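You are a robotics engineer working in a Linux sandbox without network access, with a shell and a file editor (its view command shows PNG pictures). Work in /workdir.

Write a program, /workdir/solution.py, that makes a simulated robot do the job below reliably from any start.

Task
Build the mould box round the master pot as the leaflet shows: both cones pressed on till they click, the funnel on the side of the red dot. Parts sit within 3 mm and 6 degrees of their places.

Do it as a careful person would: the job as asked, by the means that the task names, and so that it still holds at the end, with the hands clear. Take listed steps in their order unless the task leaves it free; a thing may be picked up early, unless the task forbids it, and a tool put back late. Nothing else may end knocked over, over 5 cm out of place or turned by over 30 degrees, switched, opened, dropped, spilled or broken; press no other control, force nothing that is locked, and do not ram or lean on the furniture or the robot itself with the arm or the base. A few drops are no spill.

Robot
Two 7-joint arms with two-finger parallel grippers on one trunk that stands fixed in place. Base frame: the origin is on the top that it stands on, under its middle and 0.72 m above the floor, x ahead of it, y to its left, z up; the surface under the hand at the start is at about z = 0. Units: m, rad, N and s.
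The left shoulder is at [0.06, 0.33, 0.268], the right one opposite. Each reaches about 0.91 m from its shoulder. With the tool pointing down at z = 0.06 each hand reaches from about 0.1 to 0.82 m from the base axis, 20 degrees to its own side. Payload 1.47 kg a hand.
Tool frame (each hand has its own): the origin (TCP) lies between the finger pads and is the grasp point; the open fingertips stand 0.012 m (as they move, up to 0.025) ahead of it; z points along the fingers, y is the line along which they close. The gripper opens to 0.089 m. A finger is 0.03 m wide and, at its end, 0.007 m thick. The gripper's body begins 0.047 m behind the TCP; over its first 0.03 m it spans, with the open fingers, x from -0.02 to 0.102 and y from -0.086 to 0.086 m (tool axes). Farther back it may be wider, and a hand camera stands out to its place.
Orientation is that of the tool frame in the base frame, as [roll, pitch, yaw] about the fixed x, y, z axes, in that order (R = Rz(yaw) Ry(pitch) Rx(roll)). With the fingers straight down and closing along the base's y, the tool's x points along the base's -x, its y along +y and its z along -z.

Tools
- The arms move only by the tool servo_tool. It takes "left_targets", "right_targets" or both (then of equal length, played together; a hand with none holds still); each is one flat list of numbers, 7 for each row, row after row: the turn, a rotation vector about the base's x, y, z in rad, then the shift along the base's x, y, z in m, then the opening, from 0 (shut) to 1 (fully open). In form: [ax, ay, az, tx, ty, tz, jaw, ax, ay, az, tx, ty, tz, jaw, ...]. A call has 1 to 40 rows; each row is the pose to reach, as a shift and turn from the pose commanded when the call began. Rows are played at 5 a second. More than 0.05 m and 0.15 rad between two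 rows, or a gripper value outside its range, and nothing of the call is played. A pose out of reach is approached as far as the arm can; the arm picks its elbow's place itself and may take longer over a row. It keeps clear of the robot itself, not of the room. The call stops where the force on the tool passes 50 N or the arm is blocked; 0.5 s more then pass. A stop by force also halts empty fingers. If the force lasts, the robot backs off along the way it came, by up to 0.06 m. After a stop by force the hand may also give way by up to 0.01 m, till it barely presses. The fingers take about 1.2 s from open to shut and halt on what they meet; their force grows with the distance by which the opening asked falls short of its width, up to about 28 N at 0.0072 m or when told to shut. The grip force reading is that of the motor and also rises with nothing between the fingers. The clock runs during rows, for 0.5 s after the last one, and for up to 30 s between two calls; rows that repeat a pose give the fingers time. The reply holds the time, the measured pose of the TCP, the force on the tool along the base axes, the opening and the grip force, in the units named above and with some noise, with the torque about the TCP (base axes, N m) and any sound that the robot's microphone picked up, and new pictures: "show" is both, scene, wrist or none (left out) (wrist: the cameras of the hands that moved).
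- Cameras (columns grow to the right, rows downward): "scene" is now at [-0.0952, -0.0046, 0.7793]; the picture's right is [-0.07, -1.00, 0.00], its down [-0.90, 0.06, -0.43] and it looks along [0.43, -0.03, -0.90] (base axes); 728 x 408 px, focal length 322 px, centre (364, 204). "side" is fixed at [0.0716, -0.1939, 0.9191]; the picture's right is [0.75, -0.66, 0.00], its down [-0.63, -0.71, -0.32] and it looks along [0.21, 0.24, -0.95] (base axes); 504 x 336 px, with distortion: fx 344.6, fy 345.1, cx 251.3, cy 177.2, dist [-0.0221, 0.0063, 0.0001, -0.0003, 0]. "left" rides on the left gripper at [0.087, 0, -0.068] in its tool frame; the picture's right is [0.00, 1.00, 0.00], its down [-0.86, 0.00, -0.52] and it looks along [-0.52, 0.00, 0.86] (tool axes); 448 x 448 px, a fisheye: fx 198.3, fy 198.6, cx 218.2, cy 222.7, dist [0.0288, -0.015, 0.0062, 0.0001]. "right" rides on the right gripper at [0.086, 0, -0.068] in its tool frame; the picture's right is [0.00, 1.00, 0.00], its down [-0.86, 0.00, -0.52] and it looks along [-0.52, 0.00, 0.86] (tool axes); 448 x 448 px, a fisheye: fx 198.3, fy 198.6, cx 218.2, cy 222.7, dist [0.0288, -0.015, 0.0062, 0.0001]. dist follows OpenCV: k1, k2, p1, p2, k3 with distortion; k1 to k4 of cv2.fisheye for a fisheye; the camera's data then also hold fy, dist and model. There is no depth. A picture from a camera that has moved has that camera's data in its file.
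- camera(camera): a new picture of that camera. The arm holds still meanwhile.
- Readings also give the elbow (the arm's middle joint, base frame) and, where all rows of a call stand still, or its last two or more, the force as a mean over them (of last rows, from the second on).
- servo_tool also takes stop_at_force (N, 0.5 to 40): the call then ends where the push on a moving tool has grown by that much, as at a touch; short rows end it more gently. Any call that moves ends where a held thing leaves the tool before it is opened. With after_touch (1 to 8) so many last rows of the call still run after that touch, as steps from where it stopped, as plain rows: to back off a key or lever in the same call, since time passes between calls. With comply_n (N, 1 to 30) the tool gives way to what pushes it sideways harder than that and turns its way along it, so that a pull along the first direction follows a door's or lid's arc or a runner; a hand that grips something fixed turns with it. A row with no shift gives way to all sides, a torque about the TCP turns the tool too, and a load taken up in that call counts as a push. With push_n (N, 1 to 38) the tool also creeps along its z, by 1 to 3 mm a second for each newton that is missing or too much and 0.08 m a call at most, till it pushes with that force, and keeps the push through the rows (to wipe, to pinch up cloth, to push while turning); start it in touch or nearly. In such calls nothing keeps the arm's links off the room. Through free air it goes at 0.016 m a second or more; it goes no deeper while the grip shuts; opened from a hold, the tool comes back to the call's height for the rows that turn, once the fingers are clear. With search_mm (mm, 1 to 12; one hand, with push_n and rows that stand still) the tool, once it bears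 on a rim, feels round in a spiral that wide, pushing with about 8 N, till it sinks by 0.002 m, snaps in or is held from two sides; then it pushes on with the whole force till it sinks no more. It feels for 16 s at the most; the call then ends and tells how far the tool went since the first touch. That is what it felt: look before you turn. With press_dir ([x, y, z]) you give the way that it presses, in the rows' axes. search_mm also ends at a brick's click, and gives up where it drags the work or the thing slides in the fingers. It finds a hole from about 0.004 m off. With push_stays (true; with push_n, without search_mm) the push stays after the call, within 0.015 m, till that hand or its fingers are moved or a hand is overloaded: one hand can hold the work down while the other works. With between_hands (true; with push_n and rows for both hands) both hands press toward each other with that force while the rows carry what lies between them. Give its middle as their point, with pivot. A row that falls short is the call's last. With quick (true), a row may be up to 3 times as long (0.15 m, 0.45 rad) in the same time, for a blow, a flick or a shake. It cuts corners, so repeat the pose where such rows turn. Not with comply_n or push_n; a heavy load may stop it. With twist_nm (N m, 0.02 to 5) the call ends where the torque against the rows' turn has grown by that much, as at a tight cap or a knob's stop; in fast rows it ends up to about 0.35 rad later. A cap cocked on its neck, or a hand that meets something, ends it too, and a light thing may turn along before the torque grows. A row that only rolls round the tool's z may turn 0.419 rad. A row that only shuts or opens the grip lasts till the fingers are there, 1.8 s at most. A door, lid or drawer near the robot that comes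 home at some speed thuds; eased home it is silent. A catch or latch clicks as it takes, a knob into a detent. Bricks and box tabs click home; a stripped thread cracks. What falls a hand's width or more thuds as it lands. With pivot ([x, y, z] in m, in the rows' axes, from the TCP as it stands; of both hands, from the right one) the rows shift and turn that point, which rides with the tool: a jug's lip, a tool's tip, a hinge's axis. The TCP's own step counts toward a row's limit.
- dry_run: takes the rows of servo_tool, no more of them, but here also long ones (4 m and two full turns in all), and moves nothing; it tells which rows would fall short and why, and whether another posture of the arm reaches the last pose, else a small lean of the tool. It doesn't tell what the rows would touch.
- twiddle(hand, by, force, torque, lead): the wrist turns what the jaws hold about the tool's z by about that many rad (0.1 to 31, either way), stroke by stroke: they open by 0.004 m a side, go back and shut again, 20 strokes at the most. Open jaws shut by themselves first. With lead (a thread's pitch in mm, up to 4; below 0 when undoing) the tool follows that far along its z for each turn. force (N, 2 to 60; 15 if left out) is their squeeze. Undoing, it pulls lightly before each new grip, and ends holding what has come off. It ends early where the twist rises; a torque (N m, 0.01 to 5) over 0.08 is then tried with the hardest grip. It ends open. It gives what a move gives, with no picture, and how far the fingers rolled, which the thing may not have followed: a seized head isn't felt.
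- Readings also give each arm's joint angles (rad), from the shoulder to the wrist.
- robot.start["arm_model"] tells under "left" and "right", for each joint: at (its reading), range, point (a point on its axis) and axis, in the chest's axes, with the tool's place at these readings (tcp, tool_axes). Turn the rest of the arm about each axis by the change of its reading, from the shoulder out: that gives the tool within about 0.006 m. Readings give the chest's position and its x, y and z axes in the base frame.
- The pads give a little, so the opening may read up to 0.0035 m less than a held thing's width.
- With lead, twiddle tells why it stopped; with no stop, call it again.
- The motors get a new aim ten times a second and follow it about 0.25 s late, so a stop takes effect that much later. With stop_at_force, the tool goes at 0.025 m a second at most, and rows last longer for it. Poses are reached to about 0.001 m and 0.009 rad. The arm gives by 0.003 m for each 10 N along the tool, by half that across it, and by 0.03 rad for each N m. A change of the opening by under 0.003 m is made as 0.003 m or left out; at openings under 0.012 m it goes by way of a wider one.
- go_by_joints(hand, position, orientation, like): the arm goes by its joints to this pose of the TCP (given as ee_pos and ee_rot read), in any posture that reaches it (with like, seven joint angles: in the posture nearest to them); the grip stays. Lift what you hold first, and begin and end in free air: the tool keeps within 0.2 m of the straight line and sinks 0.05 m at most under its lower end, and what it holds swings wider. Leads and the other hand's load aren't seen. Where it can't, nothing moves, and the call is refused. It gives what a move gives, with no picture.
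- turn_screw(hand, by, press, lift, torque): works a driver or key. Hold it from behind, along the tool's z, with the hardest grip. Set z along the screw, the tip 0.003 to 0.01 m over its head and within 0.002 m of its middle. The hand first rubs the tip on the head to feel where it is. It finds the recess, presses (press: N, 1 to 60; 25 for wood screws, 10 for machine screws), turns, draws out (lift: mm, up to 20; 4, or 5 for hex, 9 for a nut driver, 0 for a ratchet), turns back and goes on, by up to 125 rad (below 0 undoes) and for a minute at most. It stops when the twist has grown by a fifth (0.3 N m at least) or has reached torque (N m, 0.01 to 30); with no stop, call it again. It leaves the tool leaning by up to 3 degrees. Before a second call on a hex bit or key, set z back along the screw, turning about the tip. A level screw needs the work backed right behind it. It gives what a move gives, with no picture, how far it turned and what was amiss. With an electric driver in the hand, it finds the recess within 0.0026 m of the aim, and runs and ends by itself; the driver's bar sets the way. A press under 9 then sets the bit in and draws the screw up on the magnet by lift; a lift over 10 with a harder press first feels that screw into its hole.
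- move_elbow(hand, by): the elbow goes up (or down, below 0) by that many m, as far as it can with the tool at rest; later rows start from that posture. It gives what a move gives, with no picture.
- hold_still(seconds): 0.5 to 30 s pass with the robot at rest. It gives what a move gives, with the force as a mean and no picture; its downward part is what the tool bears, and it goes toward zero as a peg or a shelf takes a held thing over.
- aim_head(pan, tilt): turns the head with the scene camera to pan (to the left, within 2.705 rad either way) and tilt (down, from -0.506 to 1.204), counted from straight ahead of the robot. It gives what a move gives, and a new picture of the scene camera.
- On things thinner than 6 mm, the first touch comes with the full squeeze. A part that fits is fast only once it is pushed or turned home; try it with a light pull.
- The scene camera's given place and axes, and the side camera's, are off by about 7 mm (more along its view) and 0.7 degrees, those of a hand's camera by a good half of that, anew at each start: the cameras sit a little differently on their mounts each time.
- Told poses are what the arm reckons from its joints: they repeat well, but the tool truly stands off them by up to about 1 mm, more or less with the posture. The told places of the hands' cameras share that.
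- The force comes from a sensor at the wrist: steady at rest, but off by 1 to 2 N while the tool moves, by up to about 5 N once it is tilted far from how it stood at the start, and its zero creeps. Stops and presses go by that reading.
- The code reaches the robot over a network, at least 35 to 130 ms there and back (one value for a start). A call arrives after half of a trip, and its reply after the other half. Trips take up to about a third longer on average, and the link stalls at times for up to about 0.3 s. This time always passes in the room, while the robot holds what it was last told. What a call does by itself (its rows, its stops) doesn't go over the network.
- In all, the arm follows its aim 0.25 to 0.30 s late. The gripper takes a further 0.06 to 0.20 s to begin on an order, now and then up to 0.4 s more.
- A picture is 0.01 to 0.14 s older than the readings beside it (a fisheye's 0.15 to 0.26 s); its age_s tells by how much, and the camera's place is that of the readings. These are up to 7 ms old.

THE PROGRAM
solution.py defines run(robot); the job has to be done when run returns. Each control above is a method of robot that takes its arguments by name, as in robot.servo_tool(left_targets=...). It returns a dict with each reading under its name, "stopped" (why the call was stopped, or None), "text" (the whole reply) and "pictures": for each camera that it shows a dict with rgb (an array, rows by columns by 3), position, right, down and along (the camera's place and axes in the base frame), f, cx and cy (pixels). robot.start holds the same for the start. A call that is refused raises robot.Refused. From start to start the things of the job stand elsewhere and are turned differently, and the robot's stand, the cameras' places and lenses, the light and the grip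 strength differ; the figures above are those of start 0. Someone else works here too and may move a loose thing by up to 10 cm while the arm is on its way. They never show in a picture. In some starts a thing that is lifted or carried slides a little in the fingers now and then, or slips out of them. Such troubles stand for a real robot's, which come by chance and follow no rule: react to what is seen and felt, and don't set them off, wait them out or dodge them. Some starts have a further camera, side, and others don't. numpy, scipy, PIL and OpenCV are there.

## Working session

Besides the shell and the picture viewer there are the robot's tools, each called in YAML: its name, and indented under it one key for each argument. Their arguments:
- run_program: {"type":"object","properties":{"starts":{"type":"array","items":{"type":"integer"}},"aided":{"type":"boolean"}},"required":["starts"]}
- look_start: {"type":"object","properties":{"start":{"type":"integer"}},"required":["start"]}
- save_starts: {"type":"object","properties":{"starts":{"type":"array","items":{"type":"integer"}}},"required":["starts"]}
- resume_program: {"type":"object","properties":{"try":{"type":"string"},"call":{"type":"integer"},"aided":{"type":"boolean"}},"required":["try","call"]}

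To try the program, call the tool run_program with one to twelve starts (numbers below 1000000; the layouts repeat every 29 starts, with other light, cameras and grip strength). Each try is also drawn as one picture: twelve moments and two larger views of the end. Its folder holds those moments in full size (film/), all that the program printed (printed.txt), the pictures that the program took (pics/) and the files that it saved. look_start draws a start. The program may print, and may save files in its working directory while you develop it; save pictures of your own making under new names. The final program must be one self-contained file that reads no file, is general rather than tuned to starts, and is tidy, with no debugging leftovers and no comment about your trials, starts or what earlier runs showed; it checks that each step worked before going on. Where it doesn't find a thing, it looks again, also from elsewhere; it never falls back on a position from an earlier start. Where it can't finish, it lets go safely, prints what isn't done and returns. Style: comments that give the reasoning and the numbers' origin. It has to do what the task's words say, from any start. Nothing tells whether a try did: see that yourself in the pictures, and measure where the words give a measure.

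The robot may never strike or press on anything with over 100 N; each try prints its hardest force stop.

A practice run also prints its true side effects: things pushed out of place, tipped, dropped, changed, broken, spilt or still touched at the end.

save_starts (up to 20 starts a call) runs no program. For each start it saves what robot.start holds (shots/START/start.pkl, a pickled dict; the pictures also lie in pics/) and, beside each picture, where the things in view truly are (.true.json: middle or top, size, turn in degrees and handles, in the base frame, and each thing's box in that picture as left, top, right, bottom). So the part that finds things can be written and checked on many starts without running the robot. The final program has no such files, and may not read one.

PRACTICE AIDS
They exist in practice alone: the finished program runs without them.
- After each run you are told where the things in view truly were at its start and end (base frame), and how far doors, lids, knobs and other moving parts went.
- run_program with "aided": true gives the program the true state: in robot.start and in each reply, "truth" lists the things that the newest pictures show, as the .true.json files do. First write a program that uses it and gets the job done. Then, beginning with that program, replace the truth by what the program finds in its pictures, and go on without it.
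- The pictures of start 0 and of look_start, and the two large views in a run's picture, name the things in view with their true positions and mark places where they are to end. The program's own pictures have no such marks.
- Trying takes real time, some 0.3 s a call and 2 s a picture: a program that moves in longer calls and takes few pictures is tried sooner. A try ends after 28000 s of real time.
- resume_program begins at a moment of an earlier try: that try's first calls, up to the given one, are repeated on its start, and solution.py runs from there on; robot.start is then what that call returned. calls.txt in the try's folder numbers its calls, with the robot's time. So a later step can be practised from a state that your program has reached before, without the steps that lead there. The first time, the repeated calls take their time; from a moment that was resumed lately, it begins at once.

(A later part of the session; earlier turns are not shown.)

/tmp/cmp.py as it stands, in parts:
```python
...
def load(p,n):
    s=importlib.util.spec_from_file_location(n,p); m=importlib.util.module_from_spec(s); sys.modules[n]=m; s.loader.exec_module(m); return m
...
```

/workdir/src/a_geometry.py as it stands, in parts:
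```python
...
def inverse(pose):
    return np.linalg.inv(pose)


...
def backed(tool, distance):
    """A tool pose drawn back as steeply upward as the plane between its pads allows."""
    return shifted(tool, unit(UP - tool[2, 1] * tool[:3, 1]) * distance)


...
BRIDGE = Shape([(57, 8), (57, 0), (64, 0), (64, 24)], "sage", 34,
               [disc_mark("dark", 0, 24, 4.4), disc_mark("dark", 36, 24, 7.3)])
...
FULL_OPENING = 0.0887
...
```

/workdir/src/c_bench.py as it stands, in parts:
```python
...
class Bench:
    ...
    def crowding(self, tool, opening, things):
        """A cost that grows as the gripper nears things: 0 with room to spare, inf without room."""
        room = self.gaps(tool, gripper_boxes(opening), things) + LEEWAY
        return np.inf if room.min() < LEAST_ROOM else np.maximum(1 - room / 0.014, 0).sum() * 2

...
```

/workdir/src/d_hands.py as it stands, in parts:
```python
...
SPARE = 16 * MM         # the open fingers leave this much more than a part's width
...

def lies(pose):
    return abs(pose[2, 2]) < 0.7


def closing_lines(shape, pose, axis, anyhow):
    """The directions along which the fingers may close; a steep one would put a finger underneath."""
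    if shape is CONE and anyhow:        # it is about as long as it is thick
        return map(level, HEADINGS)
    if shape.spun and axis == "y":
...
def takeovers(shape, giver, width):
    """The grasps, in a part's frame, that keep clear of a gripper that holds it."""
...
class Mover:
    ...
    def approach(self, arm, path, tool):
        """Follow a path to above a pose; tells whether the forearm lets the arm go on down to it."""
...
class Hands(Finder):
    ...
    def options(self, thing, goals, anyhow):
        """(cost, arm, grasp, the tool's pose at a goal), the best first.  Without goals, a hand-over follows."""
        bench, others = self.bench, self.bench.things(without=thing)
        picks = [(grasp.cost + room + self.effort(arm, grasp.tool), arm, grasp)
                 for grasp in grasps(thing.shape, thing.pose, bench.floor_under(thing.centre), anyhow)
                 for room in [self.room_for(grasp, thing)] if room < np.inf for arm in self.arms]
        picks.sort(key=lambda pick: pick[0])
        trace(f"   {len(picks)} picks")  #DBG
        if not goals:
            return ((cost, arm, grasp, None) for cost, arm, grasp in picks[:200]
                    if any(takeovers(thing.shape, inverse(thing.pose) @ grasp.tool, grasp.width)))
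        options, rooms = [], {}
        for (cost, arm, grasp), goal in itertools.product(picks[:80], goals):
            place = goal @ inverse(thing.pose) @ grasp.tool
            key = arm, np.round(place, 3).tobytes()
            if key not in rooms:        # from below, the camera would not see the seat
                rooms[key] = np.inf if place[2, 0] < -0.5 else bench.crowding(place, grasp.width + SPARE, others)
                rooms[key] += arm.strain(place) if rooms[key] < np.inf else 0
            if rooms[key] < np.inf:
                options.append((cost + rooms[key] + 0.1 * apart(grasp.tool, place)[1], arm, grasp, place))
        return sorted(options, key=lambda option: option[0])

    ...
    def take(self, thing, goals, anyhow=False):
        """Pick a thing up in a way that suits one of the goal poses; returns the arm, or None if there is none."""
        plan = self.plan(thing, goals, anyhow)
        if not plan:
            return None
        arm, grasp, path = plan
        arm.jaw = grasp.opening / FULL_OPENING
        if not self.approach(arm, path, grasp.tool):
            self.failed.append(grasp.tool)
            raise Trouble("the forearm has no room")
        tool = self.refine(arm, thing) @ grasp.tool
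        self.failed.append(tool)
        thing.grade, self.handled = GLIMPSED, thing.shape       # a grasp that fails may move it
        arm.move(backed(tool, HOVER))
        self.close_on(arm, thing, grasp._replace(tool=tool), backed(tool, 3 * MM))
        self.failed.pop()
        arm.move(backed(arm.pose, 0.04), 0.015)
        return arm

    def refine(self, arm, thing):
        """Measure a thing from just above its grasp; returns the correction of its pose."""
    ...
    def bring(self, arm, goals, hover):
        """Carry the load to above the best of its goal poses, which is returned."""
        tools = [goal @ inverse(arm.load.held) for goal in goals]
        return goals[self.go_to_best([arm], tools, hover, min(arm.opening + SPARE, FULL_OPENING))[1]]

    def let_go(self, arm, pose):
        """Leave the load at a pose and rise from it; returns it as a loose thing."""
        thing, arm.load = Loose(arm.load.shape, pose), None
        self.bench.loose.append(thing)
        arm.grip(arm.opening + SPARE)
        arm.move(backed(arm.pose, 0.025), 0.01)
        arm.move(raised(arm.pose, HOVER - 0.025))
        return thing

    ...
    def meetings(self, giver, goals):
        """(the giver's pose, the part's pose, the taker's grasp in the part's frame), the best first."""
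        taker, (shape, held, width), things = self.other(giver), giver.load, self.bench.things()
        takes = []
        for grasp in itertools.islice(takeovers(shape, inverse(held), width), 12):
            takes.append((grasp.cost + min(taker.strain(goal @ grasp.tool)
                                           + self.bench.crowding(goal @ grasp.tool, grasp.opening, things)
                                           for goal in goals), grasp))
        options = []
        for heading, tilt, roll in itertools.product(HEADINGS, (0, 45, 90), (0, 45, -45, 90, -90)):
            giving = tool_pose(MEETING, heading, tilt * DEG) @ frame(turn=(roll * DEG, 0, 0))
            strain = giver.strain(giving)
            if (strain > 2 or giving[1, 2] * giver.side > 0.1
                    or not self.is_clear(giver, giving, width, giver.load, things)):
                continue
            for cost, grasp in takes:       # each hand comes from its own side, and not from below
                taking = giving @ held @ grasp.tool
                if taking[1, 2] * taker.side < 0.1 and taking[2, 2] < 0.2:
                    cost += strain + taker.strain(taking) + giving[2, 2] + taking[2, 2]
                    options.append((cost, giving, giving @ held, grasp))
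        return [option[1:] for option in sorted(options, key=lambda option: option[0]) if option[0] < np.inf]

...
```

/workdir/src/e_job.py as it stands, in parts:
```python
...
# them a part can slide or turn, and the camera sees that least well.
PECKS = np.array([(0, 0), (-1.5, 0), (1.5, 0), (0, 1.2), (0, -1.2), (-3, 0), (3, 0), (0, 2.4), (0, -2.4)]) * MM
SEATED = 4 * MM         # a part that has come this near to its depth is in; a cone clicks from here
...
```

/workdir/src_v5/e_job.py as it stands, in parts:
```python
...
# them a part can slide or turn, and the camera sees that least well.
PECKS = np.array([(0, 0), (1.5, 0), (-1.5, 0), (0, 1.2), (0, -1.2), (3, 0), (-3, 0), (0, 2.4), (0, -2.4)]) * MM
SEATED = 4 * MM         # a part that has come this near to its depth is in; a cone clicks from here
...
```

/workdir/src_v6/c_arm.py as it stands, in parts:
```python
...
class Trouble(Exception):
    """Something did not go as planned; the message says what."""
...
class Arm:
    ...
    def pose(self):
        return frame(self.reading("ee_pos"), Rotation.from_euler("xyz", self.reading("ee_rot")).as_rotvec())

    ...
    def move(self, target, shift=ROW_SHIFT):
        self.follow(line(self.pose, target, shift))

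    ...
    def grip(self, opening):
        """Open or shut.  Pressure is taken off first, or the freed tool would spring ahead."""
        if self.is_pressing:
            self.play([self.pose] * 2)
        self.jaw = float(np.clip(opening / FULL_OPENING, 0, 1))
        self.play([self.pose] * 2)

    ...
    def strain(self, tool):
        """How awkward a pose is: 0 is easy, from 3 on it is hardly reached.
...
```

```bash
cd /workdir && cat > /tmp/e1.py <<'EOF'
from tools.edit import *
sub('d_hands.py', '''def lies(pose):
    return abs(pose[2, 2]) < 0.7
''', '''def lies(pose):
    return abs(pose[2, 2]) < 0.7


def opening_to_leave(shape, width):
    """Beside the bridge, the long walls leave the fingers only half the usual room."""
    return min(width + (SPARE / 2 if shape is BRIDGE else SPARE), FULL_OPENING)
''')
sub('d_hands.py', '''                rooms[key] = np.inf if place[2, 0] < -0.5 else bench.crowding(place, grasp.width + SPARE, others)
''', '''                opening = opening_to_leave(thing.shape, grasp.width)
                rooms[key] = np.inf if place[2, 0] < -0.5 else bench.crowding(place, opening, others)
''')
sub('d_hands.py', '''hover, min(arm.opening + SPARE, FULL_OPENING))[1]]''', '''hover, opening_to_leave(arm.load.shape, arm.opening))[1]]''')
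sub('d_hands.py', '''        arm.grip(arm.opening + SPARE)
        arm.move(backed(arm.pose, 0.025), 0.01)''', '''        arm.grip(opening_to_leave(thing.shape, arm.opening))
        arm.move(backed(arm.pose, 0.025), 0.01)''')
sub('d_hands.py', '''        for grasp in itertools.islice(takeovers(shape, inverse(held), width), 12):
            takes.append((grasp.cost + min(taker.strain(goal @ grasp.tool)
                                           + self.bench.crowding(goal @ grasp.tool, grasp.opening, things)
                                           for goal in goals), grasp))
''', '''        for grasp in itertools.islice(takeovers(shape, inverse(held), width), 12):
            opening = opening_to_leave(shape, grasp.width)
            takes.append((grasp.cost + min(taker.strain(goal @ grasp.tool)
                                           + self.bench.crowding(goal @ grasp.tool, opening, things)
                                           for goal in goals), grasp))
''')
# 2
sub('e_job.py', '''[(0, 0), (-1.5, 0), (1.5, 0), (0, 1.2), (0, -1.2), (-3, 0), (3, 0), (0, 2.4), (0, -2.4)]''', '''[(0, 0), (1.5, 0), (-1.5, 0), (0, 1.2), (0, -1.2), (3, 0), (-3, 0), (0, 2.4), (0, -2.4)]''')
# 3
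sub('d_hands.py', '''        if not self.approach(arm, path, grasp.tool):
            self.failed.append(grasp.tool)
            raise Trouble("the forearm has no room")
        tool = self.refine(arm, thing) @ grasp.tool
        self.failed.append(tool)
''', '''        self.failed.append(grasp.tool)      # till it has worked
        if not self.approach(arm, path, grasp.tool):
            raise Trouble("the forearm has no room")
        tool = self.failed[-1] = self.refine(arm, thing) @ grasp.tool
''')
EOF
python3 /tmp/e1.py; cat src/z_debug.py; sed -n 280,297p src/d_hands.py
```

```text
# =========================================================================== development only
import os, pickle, time
NAMES = {v: k for k, v in list(globals().items()) if isinstance(v, Shape)}
DEV = dict(calls=0, truth={}, tiles=[], t0=time.time(), link=None, sheet=0)
TRUE_NAMES = {"register cone": CONE, "master pot": POT, "weight pin": PIN, "small funnel": FUNNEL,
              "pouring bridge": BRIDGE, "long wall": LONG_WALL, "short wall": SHORT_WALL}
np.set_printoptions(suppress=True, linewidth=200)


def trace(*words):
    link = DEV["link"]
    with open("log.txt", "a") as file:
        print(f"[{DEV['calls']} {link.readings['time_s'] if link else 0:.0f}s]", *words, file=file)


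def show(pose):
    if pose is None:
        return "None"
    if pose[2, 2] < 0.3 and abs(pose[2, 1]) < 0.3:
        return f"{np.round(pose[:3, 3] * 1000).astype(int)} h{wrap(azimuth(pose[:3, 1]) + np.pi / 2) / DEG:.0f} t{np.arctan2(pose[2, 0], -pose[2, 2]) / DEG:.0f}"
    if abs(pose[2, 1]) >= 0.3:
        return f"{np.round(pose[:3, 3] * 1000).astype(int)} x{np.round(pose[:3, 0], 2)} z{np.round(pose[:3, 2], 2)}"
    return f"{np.round(pose[:3, 3] * 1000, 1)} yaw{azimuth(pose[:3, 0]) / DEG:.1f} lean{lean_of(pose) / DEG:.1f}"


def trace_call(link, control, arguments, reply):
    DEV["link"] = link
    DEV["calls"] += 1
    if control == "dry_run" and "every row" not in reply["text"]:
        trace("   dry:", reply["text"][:150])
    if control != "dry_run":
        watch_forearm(link, reply)
    if "truth" in reply and reply.get("pictures"):
        DEV["truth"] = reply["truth"]
    extra = {k: v for k, v in reply.items() if not k.startswith(("left_", "right_")) and k not in
             ("stopped", "text", "time_s", "pictures", "chest position", "chest axes", "head pan, tilt", "truth", "taken")}
    extra = {k: v for k, v in extra.items() if "allow a turn" not in k and "stopped in row" not in k and " so far" not in k}
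    if control in ("servo_tool", "go_by_joints", "move_elbow") and (extra or (reply["stopped"] and "as much as was asked" not in reply["stopped"])):
        trace("   reply:", reply["stopped"], extra)


def watch_forearm(link, reply):
    builder = DEV.get("builder")
    if not builder or "left_joint angles" not in reply:
        return
    things = [thing for thing in builder.bench.things() if thing[0] is not COLUMN]
    for arm in builder.arms:
        _, bend, roll = arm.wrist_joints
        forearm = arm.pose @ spot(z=-WRIST_BEHIND, yaw=roll) @ frame((-WRIST_LINK, 0, 0), (0, bend, 0))
        gap = builder.bench.gaps(forearm, FOREARM_BOXES, things)
        if gap.min() < AMPLE:
            trace("   FOREARM", arm.name, np.round(gap * 1000), np.round(forearm[:3, 3] * 1000), arm.reading("joint angles"))


def true_of(shape, point):
    truth = DEV["truth"]
    things = truth.get("things", []) if isinstance(truth, dict) else truth
    things = [t for t in things if TRUE_NAMES.get(t["name"]) is shape]
    return min(things, key=lambda t: norm(t["centre"] - point), default=None)


def trace_view(hands, view):
    words = []
    for thing in hands.bench.loose:
        if thing.shape in WALLS and thing.grade == SURE and lean_of(thing.pose) < 0.05:
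            continue
        middle = carry(thing.pose, thing.shape.middle)
        true = true_of(thing.shape, middle)
        error = f" e{np.round((middle - true['centre']) * 1000).astype(int)}" if true and thing.grade else ""
        yaw = azimuth(thing.pose[:3, 2 if lies(thing.pose) else 0]) / DEG
        words.append(f"{NAMES[thing.shape]}{np.round(middle[:2] * 1000).astype(int)} l{lean_of(thing.pose) / DEG:.0f} y{yaw:.0f} g{thing.grade}{error}")
    trace("map", " | ".join(w for w in words if w not in DEV.get("words", ())), "; all:", "".join(sorted(w[0] for w in words)))
    DEV["words"] = words


def trace_fit(name, fit):
    trace(f"   fit {name}: x {np.round(fit.x * 1000, 1)} swell {fit.swell:.1f} merit {fit.merit:.2f} n {fit.count}")
    things = fit.layout(fit.x)
    if name in ("sure", "plate"):
        return
    for view in {id(m[0]): m[0] for m in fit.matches}.values():
        image = np.clip(view.rgb, 0, 255).astype(np.uint8)[..., ::-1]
        matches = [m for m in fit.matches if m[0] is view]
        model = np.vstack([view.pixels(carry(things[m[1]][1], m[2])) for m in matches])
        low = np.maximum(model.min(0) - 22, 0).astype(int)
        high = np.minimum(model.max(0) + 22, view.size).astype(int)
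        if (high <= low).any():
            continue
        scale = 330 / max(high - low)
        image = cv2.resize(image[low[1]:high[1], low[0]:high[0]], None, fx=scale, fy=scale, interpolation=cv2.INTER_CUBIC)
        found = np.vstack([m[3][m[5]] for m in matches])
        for points, colour in ((found, (0, 255, 0)), (model, (255, 0, 255))):
            for point in np.round((points - low + 0.5) * scale - 0.5).astype(int):
                cv2.circle(image, tuple(int(v) for v in point), 1 if scale > 3 else 0, colour, -1)
        tile = np.zeros((332, 332, 3), np.uint8)
        tile[:image.shape[0], :image.shape[1]] = image
        cv2.putText(tile, f"{DEV['calls']} {name} {fit.merit:.2f}", (3, 15), 0, 0.5, (0, 255, 255), 1)
        cv2.imwrite(f"fit_{DEV['calls']:04d}_{len(DEV['tiles']):03d}_{name}.jpg", tile, [1, 92])
        DEV["tiles"].append(name)


class _Saver(pickle.Pickler):
    def persistent_id(self, thing):
        return NAMES[thing] if isinstance(thing, Shape) else None


class _Loader(pickle.Unpickler):
    def persistent_load(self, name):
        return globals()[name]


def checkpoint(builder, name):
    bench, DEV["builder"] = builder.bench, builder
    state = dict(bench={k: v for k, v in vars(bench).items() if k != "loose"}, loose=[vars(t) for t in bench.loose],
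                 arms=[{k: v for k, v in vars(arm).items() if k not in ("link", "load")} for arm in builder.arms], calls=DEV["calls"])
    with open(f"state_{name}.pkl", "wb") as file:
        _Saver(file).dump(state)
    trace(f"CHECKPOINT {name} real {time.time() - DEV['t0']:.0f}s")


def restore(builder, path):
    state = _Loader(open(path, "rb")).load()
    vars(builder.bench).update(state["bench"])
    builder.bench.loose = [Loose(**t) for t in state["loose"]]
    for arm, values in zip(builder.arms, state["arms"]):
        vars(arm).update(values)
    DEV["calls"], DEV["link"], DEV["builder"] = state["calls"], builder.link, builder


def guarded(function):
    import traceback, collections
    spent = collections.Counter()

    class Timed:
        def __init__(self, robot):
            self.robot = robot

        def __getattr__(self, name):
            thing = getattr(self.robot, name)
            if name in ("start", "Refused"):
                return thing

            def call(**arguments):
                t = time.time()
                try:
                    return thing(**arguments)
                finally:
                    spent[name] += time.time() - t
                    spent["n_" + name] += 1
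            return call

    def run(robot):
        try:
            function(Timed(robot))
            print(f"finished, real {time.time() - DEV['t0']:.0f}s")
        except Exception:
            trace("CRASH", traceback.format_exc())
            print(''.join(traceback.format_exc().splitlines(True)[-4:]))
        trace("SPENT", {k: round(v) for k, v in spent.items()}, f"cpu {time.process_time():.0f} real {time.time() - DEV['t0']:.0f}")
    return run


def trace_look(arm):
    with open("looks.pkl", "ab") as file:
        _Saver(file).dump(dict(calls=DEV["calls"] + 1, name=arm.name, tool=arm.pose, mount=arm.mount, opening=arm.opening, load=arm.load and tuple(arm.load)))
    def locate(self, shape):
        """The part of a kind to take next: one that has fallen, else a well known one near the plate."""
        bench = self.bench

        def rank(thing):
            later = thing.grade == SURE if shape in bench.tumbled else thing.grade == GLIMPSED
            return later, norm(thing.centre - bench.plate[:3, 3])

        def is_mirage(thing):
            return thing.grade < SURE and any(norm(thing.centre - place) < 0.02 for place in self.mirages)

        for _ in self.searches(shape):
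            things = [thing for thing in bench.of(shape) if not is_mirage(thing)]
            if things:
                return min(things, key=rank)
        raise Trouble("it was not found")

    def examine(self, thing, seats):
```

```bash
cd /workdir && cat src/b_vision.py
```

```text
# --------------------------------------------------------------------------- pictures

# Channels, as weights of red, green and blue; they are linear across a blurred edge.  Where
# the weights add up to zero they ignore grey things and shadows.  The pale bridge needs a
# share of brightness too, to stand out from the yellow walls, but none on its shaded faces.
CHANNELS = {"blue": (-0.5, -0.5, 1), "green": (-0.5, 1, -0.5), "red": (1, -0.5, -0.5),
            "yellow": (-0.5, 1, -0.5), "teal": (-1, 0.5, 0.5), "brass": (0.5, 0.5, -1),
            "sage": (-0.7, 1.7, -0.7), "olive": (0, 1.2, -1.2), "wood": (0.7, 0, -0.7),
            "dark": (-1 / 3,) * 3, "light": (1 / 3,) * 3}
IN_SHADE = {"sage": "olive"}
# Colour classes after white balance: hue from, hue to (degrees), saturation from, to.  Each
# spans its part's lit and shaded faces, and ends about halfway to the next colour on the table.
CLASSES = {"blue": (200, 240, 0.36, 1), "green": (100, 150, 0.33, 1), "red": (345, 372, 0.5, 1),
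           "yellow": (39.5, 60, 0.46, 1), "teal": (143, 198, 0.2, 1), "brass": (36, 54, 0.42, 1),
           "sage": (58, 112, 0.045, 0.3), "wood": (22, 39, 0.24, 0.6)}


class View:
    """A picture and its camera.  A hand's camera is placed by its `mount` on the tool."""

    def __init__(self, picture, tool=None, mount=None, opening=None):
        told = from_axes(*(picture[key] for key in ("right", "down", "along", "position")))
        self.pose = told if tool is None else tool @ mount
        self.tool, self.opening = tool, opening
        self.focal = np.array([picture["f"], picture.get("fy", picture["f"])])
        self.centre = np.array([picture["cx"], picture["cy"]])
        self.bend = picture["dist"] if picture.get("model") == "fisheye" else None
        rgb = picture["rgb"].astype(np.float32)
        self.size = np.array(rgb.shape[1::-1])
        self.rgb = rgb * (190 / self._white(rgb)).astype(np.float32)    # the table's grey in any light
        self._channels, self._hsv = {}, None

    def _white(self, rgb):
        """The table is the brightest large grey surface; a gripper may fill the lowest quarter."""
        pixels = rgb[:int(len(rgb) * 0.75):2, ::2].reshape(-1, 3)
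        pixels = pixels[np.ptp(pixels, axis=1) < 0.3 * pixels.max(1)]
        bright = pixels.mean(1)
        return np.median(pixels[bright >= 0.65 * np.percentile(bright, 93)], axis=0)

    @property
    def eye(self):
        return self.pose[:3, 3]

    def _stretch(self, angle):
        return 1 + sum(k * angle ** (2 * i + 2) for i, k in enumerate(self.bend))

    def pixels(self, points, pose=None):
        pose = self.pose if pose is None else pose
        local = (points - pose[:3, 3]) @ pose[:3, :3]
        if self.bend is None:
            scale = 1 / np.maximum(local[..., 2], 1e-6)
        else:
            radius = norm(local[..., :2]) + 1e-12
            angle = np.arctan2(radius, local[..., 2])
            scale = angle * self._stretch(angle) / radius
        return self.centre + self.focal * local[..., :2] * scale[..., None]

    def rays(self, pixels):
        flat = (pixels - self.centre) / self.focal
        radius = norm(flat)[..., None] + 1e-12
        if self.bend is None:
            angle = np.arctan(radius)
        else:
            angle = radius
            for _ in range(5):
                angle = radius / self._stretch(angle)
        return np.concatenate([flat / radius * np.sin(angle), np.cos(angle)], -1) @ self.pose[:3, :3].T

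    def on_level(self, pixels, height):
        """Where the pixels' rays meet a level plane."""
        rays = self.rays(pixels)
        return self.eye + rays * ((height - self.eye[2]) / np.minimum(rays[..., 2:], -1e-3))

    def shows(self, points):
        """Which points lie in the picture, and not behind the camera's own gripper."""
        pixels = self.pixels(points)
        inside = ((pixels > 2) & (pixels < self.size - 3)).all(-1)
        if self.bend is not None:
            inside &= norm(pixels - self.size / 2) < self.size[0] / 2 - 7
        if self.tool is not None:
            back = inverse(self.tool)
            eye = carry(back, self.eye)
            # The soft pads stand about a millimetre farther out than the reading says.
            boxes, margin = gripper_boxes(self.opening + 2 * MM)[:9], np.array([0.7, 0, 0.7]) * MM
            enter, leave = box_span(eye, (carry(back, points) - eye)[..., None, :],
                                    boxes[:, 0] - margin, boxes[:, 1] + margin)
            inside &= ~((enter < leave) & (enter < 1) & (leave > 0)).any(-1)
        return inside

    def channel(self, tint):
        if tint not in self._channels:
            self._channels[tint] = self.rgb @ np.float32(CHANNELS[tint])
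        return self._channels[tint]

    def mask(self, tint):
        """The pixels of a colour class."""
        if self._hsv is None:
            smooth = cv2.GaussianBlur(self.rgb, (0, 0), 0.7 if self.bend is None else 1.0)
            self._hsv = cv2.cvtColor(smooth, cv2.COLOR_RGB2HSV).transpose(2, 0, 1)
        hue, saturation, value = self._hsv
        first, last, least, most = CLASSES[tint]
        darkest = 80 if tint == "sage" else 30      # below that, grain makes up colours
        return (((hue - first) % 360 <= last - first) & (saturation >= least)
                & (saturation <= most) & (value > darkest))

    def sample(self, image, points):
        """An image's values at a 2-D array of points in space."""
        return sample(image, self.pixels(points))

    def outlines(self, pixels, things):
        """Which pixels lie on the boxes of some things, widened by what their poses may be off."""
        rays, hit = self.rays(pixels), np.zeros(pixels.shape[:-1], bool)
        for shape, pose in things:
            eye = carry(inverse(pose), self.eye)
            margin = MM + 0.01 * norm(eye)
            enter, leave = box_span(eye, rays @ pose[:3, :3], shape.low - margin, shape.high + margin)
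            hit |= (enter < leave) & (leave > 0)
        return hit

    def blobs(self, tint, height, smallest, largest, known=()):
        """Patches of a colour, off the known things, with an area between two bounds (m^2).

        Each is returned as its pixels' points on the level of `height`.
        """
        mask = self.mask(tint).astype(np.uint8)
        mask[mask > 0] = ~self.outlines(np.argwhere(mask)[:, ::-1], known)
        mask = cv2.morphologyEx(mask, cv2.MORPH_CLOSE, np.ones((3, 3), np.uint8))
        count, labels, stats, centres = cv2.connectedComponentsWithStats(mask)
        found = []
        for label in range(1, count):
            centre = self.on_level(centres[label], height)
            pixel = norm(np.cross(*(self.rays(centres[label] + np.eye(2)) - self.rays(centres[label]))))
            area = stats[label, cv2.CC_STAT_AREA] * pixel * norm(centre - self.eye) ** 2
            if smallest < area < largest and stats[label, cv2.CC_STAT_AREA] > 5:
                found.append(self.on_level(np.argwhere(labels == label)[:, ::-1], height))
        return found


def sample(image, pixels, smoothness=cv2.INTER_LINEAR):
    pixels = np.clip(pixels, -10, 2000).astype(np.float32)
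    return cv2.remap(image.astype(np.float32, copy=False), pixels[..., 0], pixels[..., 1], smoothness,
                     borderMode=cv2.BORDER_REPLICATE)


# --------------------------------------------------------------------------- fitting outlines

# A right fit has a merit of 0.6 to 0.9, or from 0.4 on where the fingers hide much of a small
# part.  A fit to half of a part comes to about 0.4, one to something else to about 0.2.
POOR_FIT, FAIR_FIT, GOOD_FIT = 0.28, 0.42, 0.5


def find_edges(view, tint, points, tangents, outward, reach):
    """Seek each model edge up to `reach` pixels across itself.

    Returns the pixels found, the directions of search and which edges were found.
    """
    pixels = view.pixels(points)
    along = unit(view.pixels(points + 1e-4 * tangents) - pixels)
    across = along[:, ::-1] * [1, -1]
    across *= np.where(((view.pixels(points + 1e-4 * outward) - pixels) * across).sum(1) < 0, -1, 1)[:, None]
    steps = np.arange(-reach - 2, reach + 2.01, 0.5)
    line = pixels[:, None] + steps[:, None] * across[:, None]
    profiles = [np.mean([sample(view.channel(name), line + k * along[:, None], cv2.INTER_CUBIC)
                         for k in (-1, 0, 1)], axis=0) for name in {tint, IN_SHADE.get(tint, tint)}]
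    # The channel falls on leaving the shape; the steepest fall near the model's edge wins, and a
    # parabola places it between the samples.  Less than 1.8 levels a pixel may be mere grain.
    fall = (-2 * gaussian_filter1d(profiles, 1.5, axis=2, order=1)).max(0)
    before, here, after = fall[:, 2:-4], fall[:, 3:-3], fall[:, 4:-2]
    merit = np.where((here >= before) & (here > after), here, 0) * np.exp(-0.7 * (steps[3:-3] / reach) ** 2)
    best = np.arange(len(points)), merit.argmax(1)
    before, here, after = before[best], here[best], after[best]
    offset = steps[3:-3][best[1]] + 0.25 * np.clip((before - after) / (before - 2 * here + after - 1e-9), -1, 1)
    return pixels + offset[:, None] * across, across, (merit[best] > 0) & (here > 1.8)


def coloured(shape, points):
    """Which of a shape's points have its colour: of the pin, only the head."""
    return points[:, 2] > (39 * MM if shape is PIN else -np.inf)


def seen_edges(view, shape, pose, others, reach):
    """Match a shape's unhidden edges: (model points, pixels, directions, found, on the silhouette)."""
    eye = carry(inverse(pose), view.eye)
    matches = []
    for kind, (tint, points, tangents, outward) in enumerate(shape.edges(eye)):
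        # Test a point just off the edge: it must be in sight, and for a silhouette
        # nothing of the same colour may lie behind it.
        aside = unit(np.cross(tangents, eye - points))
        aside *= np.sign((aside * outward).sum(1))[:, None]
        probe = points + (aside * norm(points - eye)[:, None] / 200 if kind == 0 else unit(eye - points) * MM)
        probe = carry(pose, probe)
        keep = view.shows(probe) & coloured(shape, points)
        for other, place in [(shape, pose), *others]:
            if not keep.any():
                break
            back = inverse(place)
            origin, points_there = carry(back, view.eye), carry(back, probe[keep])
            slack = 0 if place is pose else 3 * MM      # what the shape stands on does not hide it
            hidden = other.blocks(origin, points_there + unit(origin - points_there) * slack)
            if kind == 0 and other.tint == tint:
                hidden |= other.blocks(origin, points_there, beyond=True)
            keep[keep] = ~hidden
        if keep.any():
            directions = np.array([tangents[keep], outward[keep]]) @ pose[:3, :3].T
            found = find_edges(view, tint, carry(pose, points[keep]), *directions, reach)
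            matches.append((points[keep], *found, np.full(keep.sum(), kind == 0)))
    return [np.concatenate(column) for column in zip(*matches)] if matches else None


class Fit:
    """Fit parameters so that shapes' edges lie on the pictures' edges.

    layout(x) lists (shape, pose) and lens(x), if given, is the camera's mount.
    `doubt` holds the parameters' standard deviations about zero, their prior value.
    Shading makes a silhouette look up to a pixel larger or smaller all round; this `swell`
    is fitted too, lest it be taken for distance.  The result has x, the first shape's
    pose, the `count` of edge points, and their `merit`, from 0 to 1 for a perfect match.
    """

    def __init__(self, views, layout, doubt, reaches, others=(), lens=None):
        self.layout, self.lens, self.doubt = layout, lens, np.array(doubt, float)
        self.x, self.swell = np.zeros(len(doubt)), 0.0
        for reach in reaches:
            self.matches = self._match(views, others, reach)
            if not self.matches:
                break
            self.found, self.outer = (np.concatenate([match[k] for match in self.matches]) for k in (-2, -1))
            for _ in range(3):
                self._improve(max(0.35, reach / 4))
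        self.pose = layout(self.x)[0][1]
        self.count = self.merit = 0
        if self.matches:
            self.count, self.merit = len(self.found), np.mean(self.found / (1 + (self._misses(self.x) / 0.5) ** 2))

    def _match(self, views, others, reach):
        things, matches = self.layout(self.x), []
        for view in views:
            if self.lens:
                view.pose = view.tool @ self.lens(self.x)
            for i, thing in enumerate(things):
                match = seen_edges(view, *thing, [*others, *things[:i], *things[i + 1:]], reach)
                if match:
                    matches.append((view, i, *match))
        return matches

    def _misses(self, x):
        things = self.layout(x)
        lens = self.lens(x) if self.lens else None
        return self.swell * self.outer + np.concatenate([
            ((view.pixels(carry(things[i][1], points), view.tool @ lens if self.lens else None) - pixels)
             * across).sum(1) for view, i, points, pixels, across, *_ in self.matches])

    def _improve(self, scale):
        """One Gauss-Newton step with Cauchy weights; an edge counts as good to 0.5 pixels."""
        miss, doubt = self._misses(self.x), np.append(self.doubt, 0.25)
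        slopes = [(self._misses(self.x + step) - miss) * 1e3 for step in np.diag(self.doubt) * 1e-3]
        slopes, state = np.stack([*slopes, self.outer * doubt[-1]], 1), np.append(self.x, self.swell)
        weight = self.found / (1 + (miss / scale) ** 2) / 0.5 ** 2
        normal = slopes.T @ (slopes * weight[:, None]) + np.eye(len(state))
        state -= doubt * np.linalg.solve(normal, slopes.T @ (weight * miss) + state / doubt)
        self.x, self.swell = state[:-1], state[-1]


def fit_free(views, shape, guess, shift, turn, reaches, others=(), axes=np.eye(3)):
    """Fit one shape that may be off its guess by `shift` along and `turn` about three axes."""
    doubt = np.maximum([*np.broadcast_to(shift, 3), *np.broadcast_to(turn, 3)], 1e-6)

    def fit_from(start, reaches):
        middle = carry(start, shape.middle)
        return Fit(views, lambda x: [(shape, shifted(turned(start, axes @ x[3:], middle), axes @ x[:3]))],
                   doubt, reaches, others)

    fit = fit_from(guess, reaches)
    if shape is BRIDGE:
        # Its outline is the same end for end; only the 24 points round the funnel's hole tell.
        # Each point that is seen counts for or against, so a hole out of sight does no harm.
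        other = fit_from(fit.pose @ spot(yaw=np.pi), reaches[-1:])
        if other.count * (other.merit - FAIR_FIT) > fit.count * (fit.merit - FAIR_FIT) + 4:
            return other
    return fit


# --------------------------------------------------------------------------- the rough map

def grid_on(origin, first, second, spans, pitch):
    """Points on a plane: rows run along `second`, columns along `first`."""
    columns, rows = (np.arange(low, high, pitch) for low, high in spans)
    return np.asarray(origin) + columns[None, :, None] * first + rows[:, None, None] * second


def best_match(image, template):
    _, score, _, corner = cv2.minMaxLoc(cv2.matchTemplate(image, template, cv2.TM_CCOEFF_NORMED))
    return score, corner[::-1]


def find_plate(view):
    """The plate's pose from its pattern on the table: dark, with a light boss and a red dot.

    The picture is laid out flat on the table and matched at every 5 degrees.  The template takes
    in a light margin round the plate; a correlation under 0.55 is no plate.
    """
    pitch = 4 * MM
    table = grid_on(UP * PLATE_TOP, level(0), level(np.pi / 2), ((-0.05, 0.8), (-0.7, 0.7)), pitch)
    image = np.dstack([np.minimum(-view.sample(view.channel("dark"), table), 170),
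                       view.sample(view.channel("red"), table)])
    best = 0.55, None
    for yaw in np.arange(0, 360, 5) * DEG:
        x, y, _ = grid_on((0, 0, 0), level(-yaw), level(np.pi / 2 - yaw), ((-0.104, 0.105),) * 2, pitch).T
        dark = (np.abs(x) < PLATE.high[0]) & (np.abs(y) < PLATE.high[1]) & (np.hypot(x, y) > BOSS.depth)
        template = np.dstack([170 - 110 * dark.T, 150 * (np.hypot(x - 77.5 * MM, y) < 11 * MM).T])
        score, (row, column) = best_match(image, template.astype(np.float32))
        if score > best[0]:
            best = score, spot(*table[row, column, :2] + 0.104, 0, yaw)
    return best[1]


def find_rack(view, plate):
    """The rack's pose: where the upper halves of its walls cover the yellow and the teal best.

    The teal walls give the first guesses; their middle is 55 mm from the rack's.
    """
    masks = {shape: cv2.GaussianBlur(view.mask(shape.tint).astype(np.float32), (0, 0), 1.5)
             for shape in (LONG_WALL, SHORT_WALL)}
    face = grid_on((0, 0, 0), level(0), UP, ((-0.058, 0.06), (0.045, 0.085)), 0.0128).reshape(-1, 3)

    def cover(pose):
        return np.mean([view.sample(masks[shape], carry(pose @ slot, face)[None]) for shape, slot in RACK_SLOTS])

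    guesses = [spot(*points.mean(0)[:2], 0, yaw) @ spot(y=-0.055)
               for points in view.blobs("teal", 0.06, 8e-4, 300e-4)
               for yaw in np.arange(0, 360, 15) * DEG if norm(points.mean(0) - plate[:3, 3]) < 0.45]
    if not guesses:
        return None
    best = max(guesses, key=cover)
    for step in np.repeat([0.02, 0.01, 0.005, 0.0025], 3):
        best = max((best @ spot(x * step, y * step, 0, yaw * step * 8)
                    for x, y, yaw in itertools.product((0, -1, 1), repeat=3)), key=cover)
    return best if cover(best) > 0.45 else None


# The leaflet (420 x 295 mm) leans back by 30 degrees.  Its frame lies in the middle of its
# lower edge, with x pointing behind it.  Its drawings: mm to the right, mm up the sheet,
# half width, half height, darkness.
LEAFLET_UP = np.array([0.5, 0.0, 0.866])
LEAFLET_DRAWINGS = [(-102, 50, 42, 32, 0.7), (100, 47, 46, 37, 0.75), (-152, 220, 38, 24, 0.75),
                    *((right, 220, 38, 24, 0.45) for right in (-51, 50, 151)),
                    *((right, 125, 30, 24, 0.35) for right in (-152, -51, 50, 151))]
LEAFLET = Shape([(210, 0), (210, 295)], None, 4)
LEAFLET_SHEET = frame(turn=(0, 30 * DEG, 0)) @ spot(yaw=np.pi / 2)


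def find_leaflet(view, plate):
    """The leaflet's pose: where, behind the plate, its sheet would have to stand to show its drawings so."""
    pitch = 7 * MM
    right, up, _ = grid_on((0, 0, 0), level(0), level(np.pi / 2), ((-210, 211), (0, 260)), pitch / MM).T
    template = sum(dark * (np.hypot((right - x) / a, (up - y) / b) < 1) for x, y, a, b, dark in LEAFLET_DRAWINGS)
    template = cv2.GaussianBlur(template.T.astype(np.float32), (0, 0), 0.8)
    darkness = cv2.GaussianBlur(view.channel("dark"), (0, 0), 1.2)
    best = 0.45, None
    for ahead, yaw in itertools.product(np.arange(0.08, 0.36, 0.005), np.arange(-15, 16, 2.5) * DEG):
        pose = spot(plate[0, 3] + ahead, plate[1, 3], 0, yaw)
        sheet = carry(pose, grid_on((0, 0, 0), level(-np.pi / 2), LEAFLET_UP, ((-0.45, 0.45), (0, 0.26)), pitch))
        score, (_, column) = best_match(view.sample(darkness, sheet), template)
        if score > best[0]:
            best = score, spot(*sheet[0, column + template.shape[1] // 2], yaw)
    return best[1]


# --------------------------------------------------------------------------- loose parts

# The usual ways in which a part rests, as its lean (degrees), the most likely first, and the
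# bounds of the area of its colour (cm^2).
RESTS = {CONE: [95, 0], POT: [0], PIN: [90], FUNNEL: [0, 65], BRIDGE: [0],
         LONG_WALL: [0], SHORT_WALL: [0], HOLDER: [0]}
AREAS = {CONE: (0.4, 8), POT: (6, 45), PIN: (0.5, 9), FUNNEL: (3.5, 25), BRIDGE: (8, 80),
         LONG_WALL: (7, 250), SHORT_WALL: (7, 250), HOLDER: (10, 70)}


def colour_centre(shape):
    """The middle of what shows a part's colour: the pin's head, the funnel's bowl."""
    return UP * {PIN: 50 * MM, FUNNEL: 28 * MM}.get(shape, shape.middle[2])


def resting(shape, lean, yaw, floor=0.0):
    """The part at rest, with the centre of its colour above the origin."""
    pose = spot(yaw=yaw) @ frame(turn=(0, lean * DEG, 0)) @ frame(-colour_centre(shape))
    return raised(pose, floor - carry(pose, shape.ridges[:, 0])[:, 2].min())


def off_rest(shape, pose):
    """By how many degrees a pose's lean differs from that of the nearest usual rest."""
    return min(abs(lean_of(pose) / DEG - rest) for rest in RESTS[shape])


def along_axis(point, axis):
    """The pose of a round part with its z along an axis, and the spin that `resting` would give it."""
    return spot(*point, azimuth(axis)) @ frame(turn=(0, np.arccos(np.clip(axis[2], -1, 1)), 0))


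def main_axis(blob):
    return azimuth(np.linalg.eigh(np.cov(blob[:, :2].T))[1][:, 1])


def covers(view, shape, pose, blob):
    """The share of a blob's pixels that the shape accounts for."""
    back = inverse(pose)
    points = view.on_level(view.pixels(blob[::len(blob) // 150 + 1]), -0.001)
    return shape.blocks(carry(back, view.eye), carry(back, points)).mean()


def pin_axis(views, head, axes, doubt=3.5 * MM):
    """Along which of some axes a pin points to its head.

    The steel shaft is as grey as the table, so its edges are faint.  But 14 to 46 mm from the
    head's middle it shows as a streak, 7 mm wide, that is lighter or darker than both its sides.
    """
    def streak(view, axis):
        across = unit(np.cross(axis, view.eye - head))
        strip = grid_on(head, across, -axis, ((-3.5 * MM - doubt, 3.5 * MM + doubt), (0.014, 0.046)), 0.7 * MM)
        strip = view.sample(view.channel("light"), strip)
        sides = np.array([strip[:, 5:-5] - strip[:, :-10], strip[:, 5:-5] - strip[:, 10:]])
        return max(np.sqrt(np.maximum((sign * sides).min(0), 0)).mean(0).max() for sign in (1, -1))

    return max(axes, key=lambda axis: sum(streak(view, axis) for view in views))


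def identify(view, shape, blob, floor, others):
    """Try each usual rest and each direction of a part on a blob; returns the best fit."""
    pixel = view.pixels(blob).mean(0)
    pixel_size = norm(blob.mean(0) - view.eye) / view.focal[0]
    reach = np.clip(0.3 * shape.radius / pixel_size, 3, 12)
    directions, doubt = np.arange(0, 360, 30) * DEG, 0.3
    if shape is PIN:
        axis = pin_axis([view], view.on_level(pixel, floor + PIN.depth), map(level, np.arange(0, 360, 1.5) * DEG))
        directions, doubt = [azimuth(axis)], 0.01
    if not shape.spun:      # an oblong part lies along the blob's main axis
        directions = [main_axis(blob) + turn for turn in (0, 0.1, -0.1)]

    def fit(guess, reaches):
        found = fit_free([view], shape, guess, (0.01, 0.01, 0), (0, 0, doubt), reaches, others)
        found.merit *= covers(view, shape, found.pose, blob) * (found.count > 8)
        return found

    fits = []
    for lean in RESTS[shape]:
        for yaw in [0] if shape.spun and lean == 0 else directions:
            pose = resting(shape, lean, yaw, floor)
            centre = carry(pose, colour_centre(shape))
            fits.append(fit(shifted(pose, view.on_level(pixel, centre[2]) - centre), [reach, 3]))
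    fits.sort(key=lambda found: -found.merit)
    return max((fit(found.pose, [3, 2]) for found in fits[:4]), key=lambda found: found.merit)


def rough_poses(views, patches, shape, others):
    """Poses in which a part about fills a patch of pixels in each of several pictures.

    A random search: many guesses wander, in ever smaller steps, to where the part's points
    show its colour (or may be hidden) and the patches' sight lines meet the part's box.
    """
    chance = np.random.default_rng(0)
    points = shape.skin[coloured(shape, shape.skin)] - colour_centre(shape)
    low, high, points = points.min(0), points.max(0), chance.choice(points, 120)
    across = [np.eye(3) - np.outer(ray, ray) for ray in map(View.rays, views, [patch.mean(0) for patch in patches])]
    centre = np.linalg.solve(sum(across), sum(part @ view.eye for part, view in zip(across, views)))
    tall = [thing for thing in others if thing[0] not in (PLATE, RACK, BOSS, PEG)]
    evidence = []
    for view, patch in zip(views, patches):
        grid = np.stack(np.meshgrid(*map(np.arange, view.size)), -1)
        distance = norm(centre - view.eye)
        hidden = view.outlines(grid, tall) | ~view.shows(view.eye + view.rays(grid) * distance)
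        gaps = [cv2.distanceTransform(np.uint8(~mask), cv2.DIST_L2, 3) for mask in (view.mask(shape.tint), hidden)]
        evidence.append((view, np.minimum(gaps[0], gaps[1] + 1) * distance / view.focal[0],
                         view.rays(chance.choice(patch, 80))))

    def cost(turns, places):
        cloud = points @ turns.transpose(0, 2, 1) + places[:, None]
        total = np.maximum(-cloud[..., 2].min(1), 0)
        for view, gap, rays in evidence:
            enter, leave = box_span((view.eye - places)[:, None] @ turns, rays @ turns, low, high)
            total += sample(gap, view.pixels(cloud)).mean(1) + np.clip(enter - leave, 0, 0.4 * shape.radius).mean(1)
        return total

    turns, places = Rotation.random(500, random_state=0).as_matrix(), np.tile(centre, (500, 1))
    costs = cost(turns, places)
    for step in np.geomspace(0.3, 0.01, 90):
        new_turns = Rotation.from_rotvec(chance.normal(0, step, places.shape)).as_matrix() @ turns
        new_places = places + chance.normal(0, step * 0.5 * shape.radius, places.shape)
        new_costs = cost(new_turns, new_places)
        better = new_costs < costs
        turns[better], places[better], costs[better] = new_turns[better], new_places[better], new_costs[better]
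        kept = np.argsort(costs)[:max(40, int(len(costs) * 0.96))]
        turns, places, costs = turns[kept], places[kept], costs[kept]
    poses = []
    for turn, place in zip(turns, places):      # keep those that differ by more than half turns
        axes = [2] if shape.spun else [0, 1, 2]
        if all(np.abs((turn * pose[:3, :3]).sum(0))[axes].min() < 0.95 for pose in poses):
            poses.append(from_axes(*turn.T, place))
    return [pose @ frame(turn=(flip, 0, 0)) @ frame(-colour_centre(shape)) for pose in poses[:4] for flip in (0, np.pi)]


def identify_tumbled(views, blobs, shape, likely, others):
    """Find a part's pose, whatever it is, from a blob in each of several pictures; returns the fit.

    The `likely` poses, such as its seat, win unless another fits clearly better.
    """
    def fit(guess, shift, turn, reaches, bonus):
        found = fit_free(views, shape, guess, shift, turn, reaches, others)
        cover = np.mean([covers(view, shape, found.pose, blob) for view, blob in zip(views, blobs)])
        sunk = carry(found.pose, shape.ridges[:, 0])[:, 2].min() < -5 * MM
        found.merit *= cover * bonus * (found.count > 20 and not sunk)
        return found

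    patches = [view.pixels(blob) for view, blob in zip(views, blobs)]
    fits = [fit(pose, 0.005, 0.1, [8, 5, 3, 2], 1) for pose in rough_poses(views, patches, shape, others)]
    if shape is PIN:        # its head is as long as it is thick: only the shaft tells how it lies
        axis, scatter = np.zeros(3), np.random.default_rng(0).normal(size=(800, 3))
        for spread_out, doubt in ((1, 3.5 * MM), (0.2, MM), (0.05, MM)):
            head = carry(max(fits, key=lambda found: found.merit).pose, colour_centre(PIN))
            axis = pin_axis(views, head, unit(axis + spread_out * scatter), doubt)
            fits = [fit(along_axis(head, axis) @ frame(-colour_centre(PIN)), 0.002, 0.005, [4, 3, 2], 1)]
    best = max(fits + [fit(pose, 0.001, 0.01, [4, 3, 2], 1.15) for pose in likely], key=lambda found: found.merit)
    trace("   tumbled:", np.round([found.merit for found in fits], 2), show(best.pose))  #DBG
    if shape.spun:
        best.pose = along_axis(best.pose[:3, 3], best.pose[:3, 2])
    return best
```

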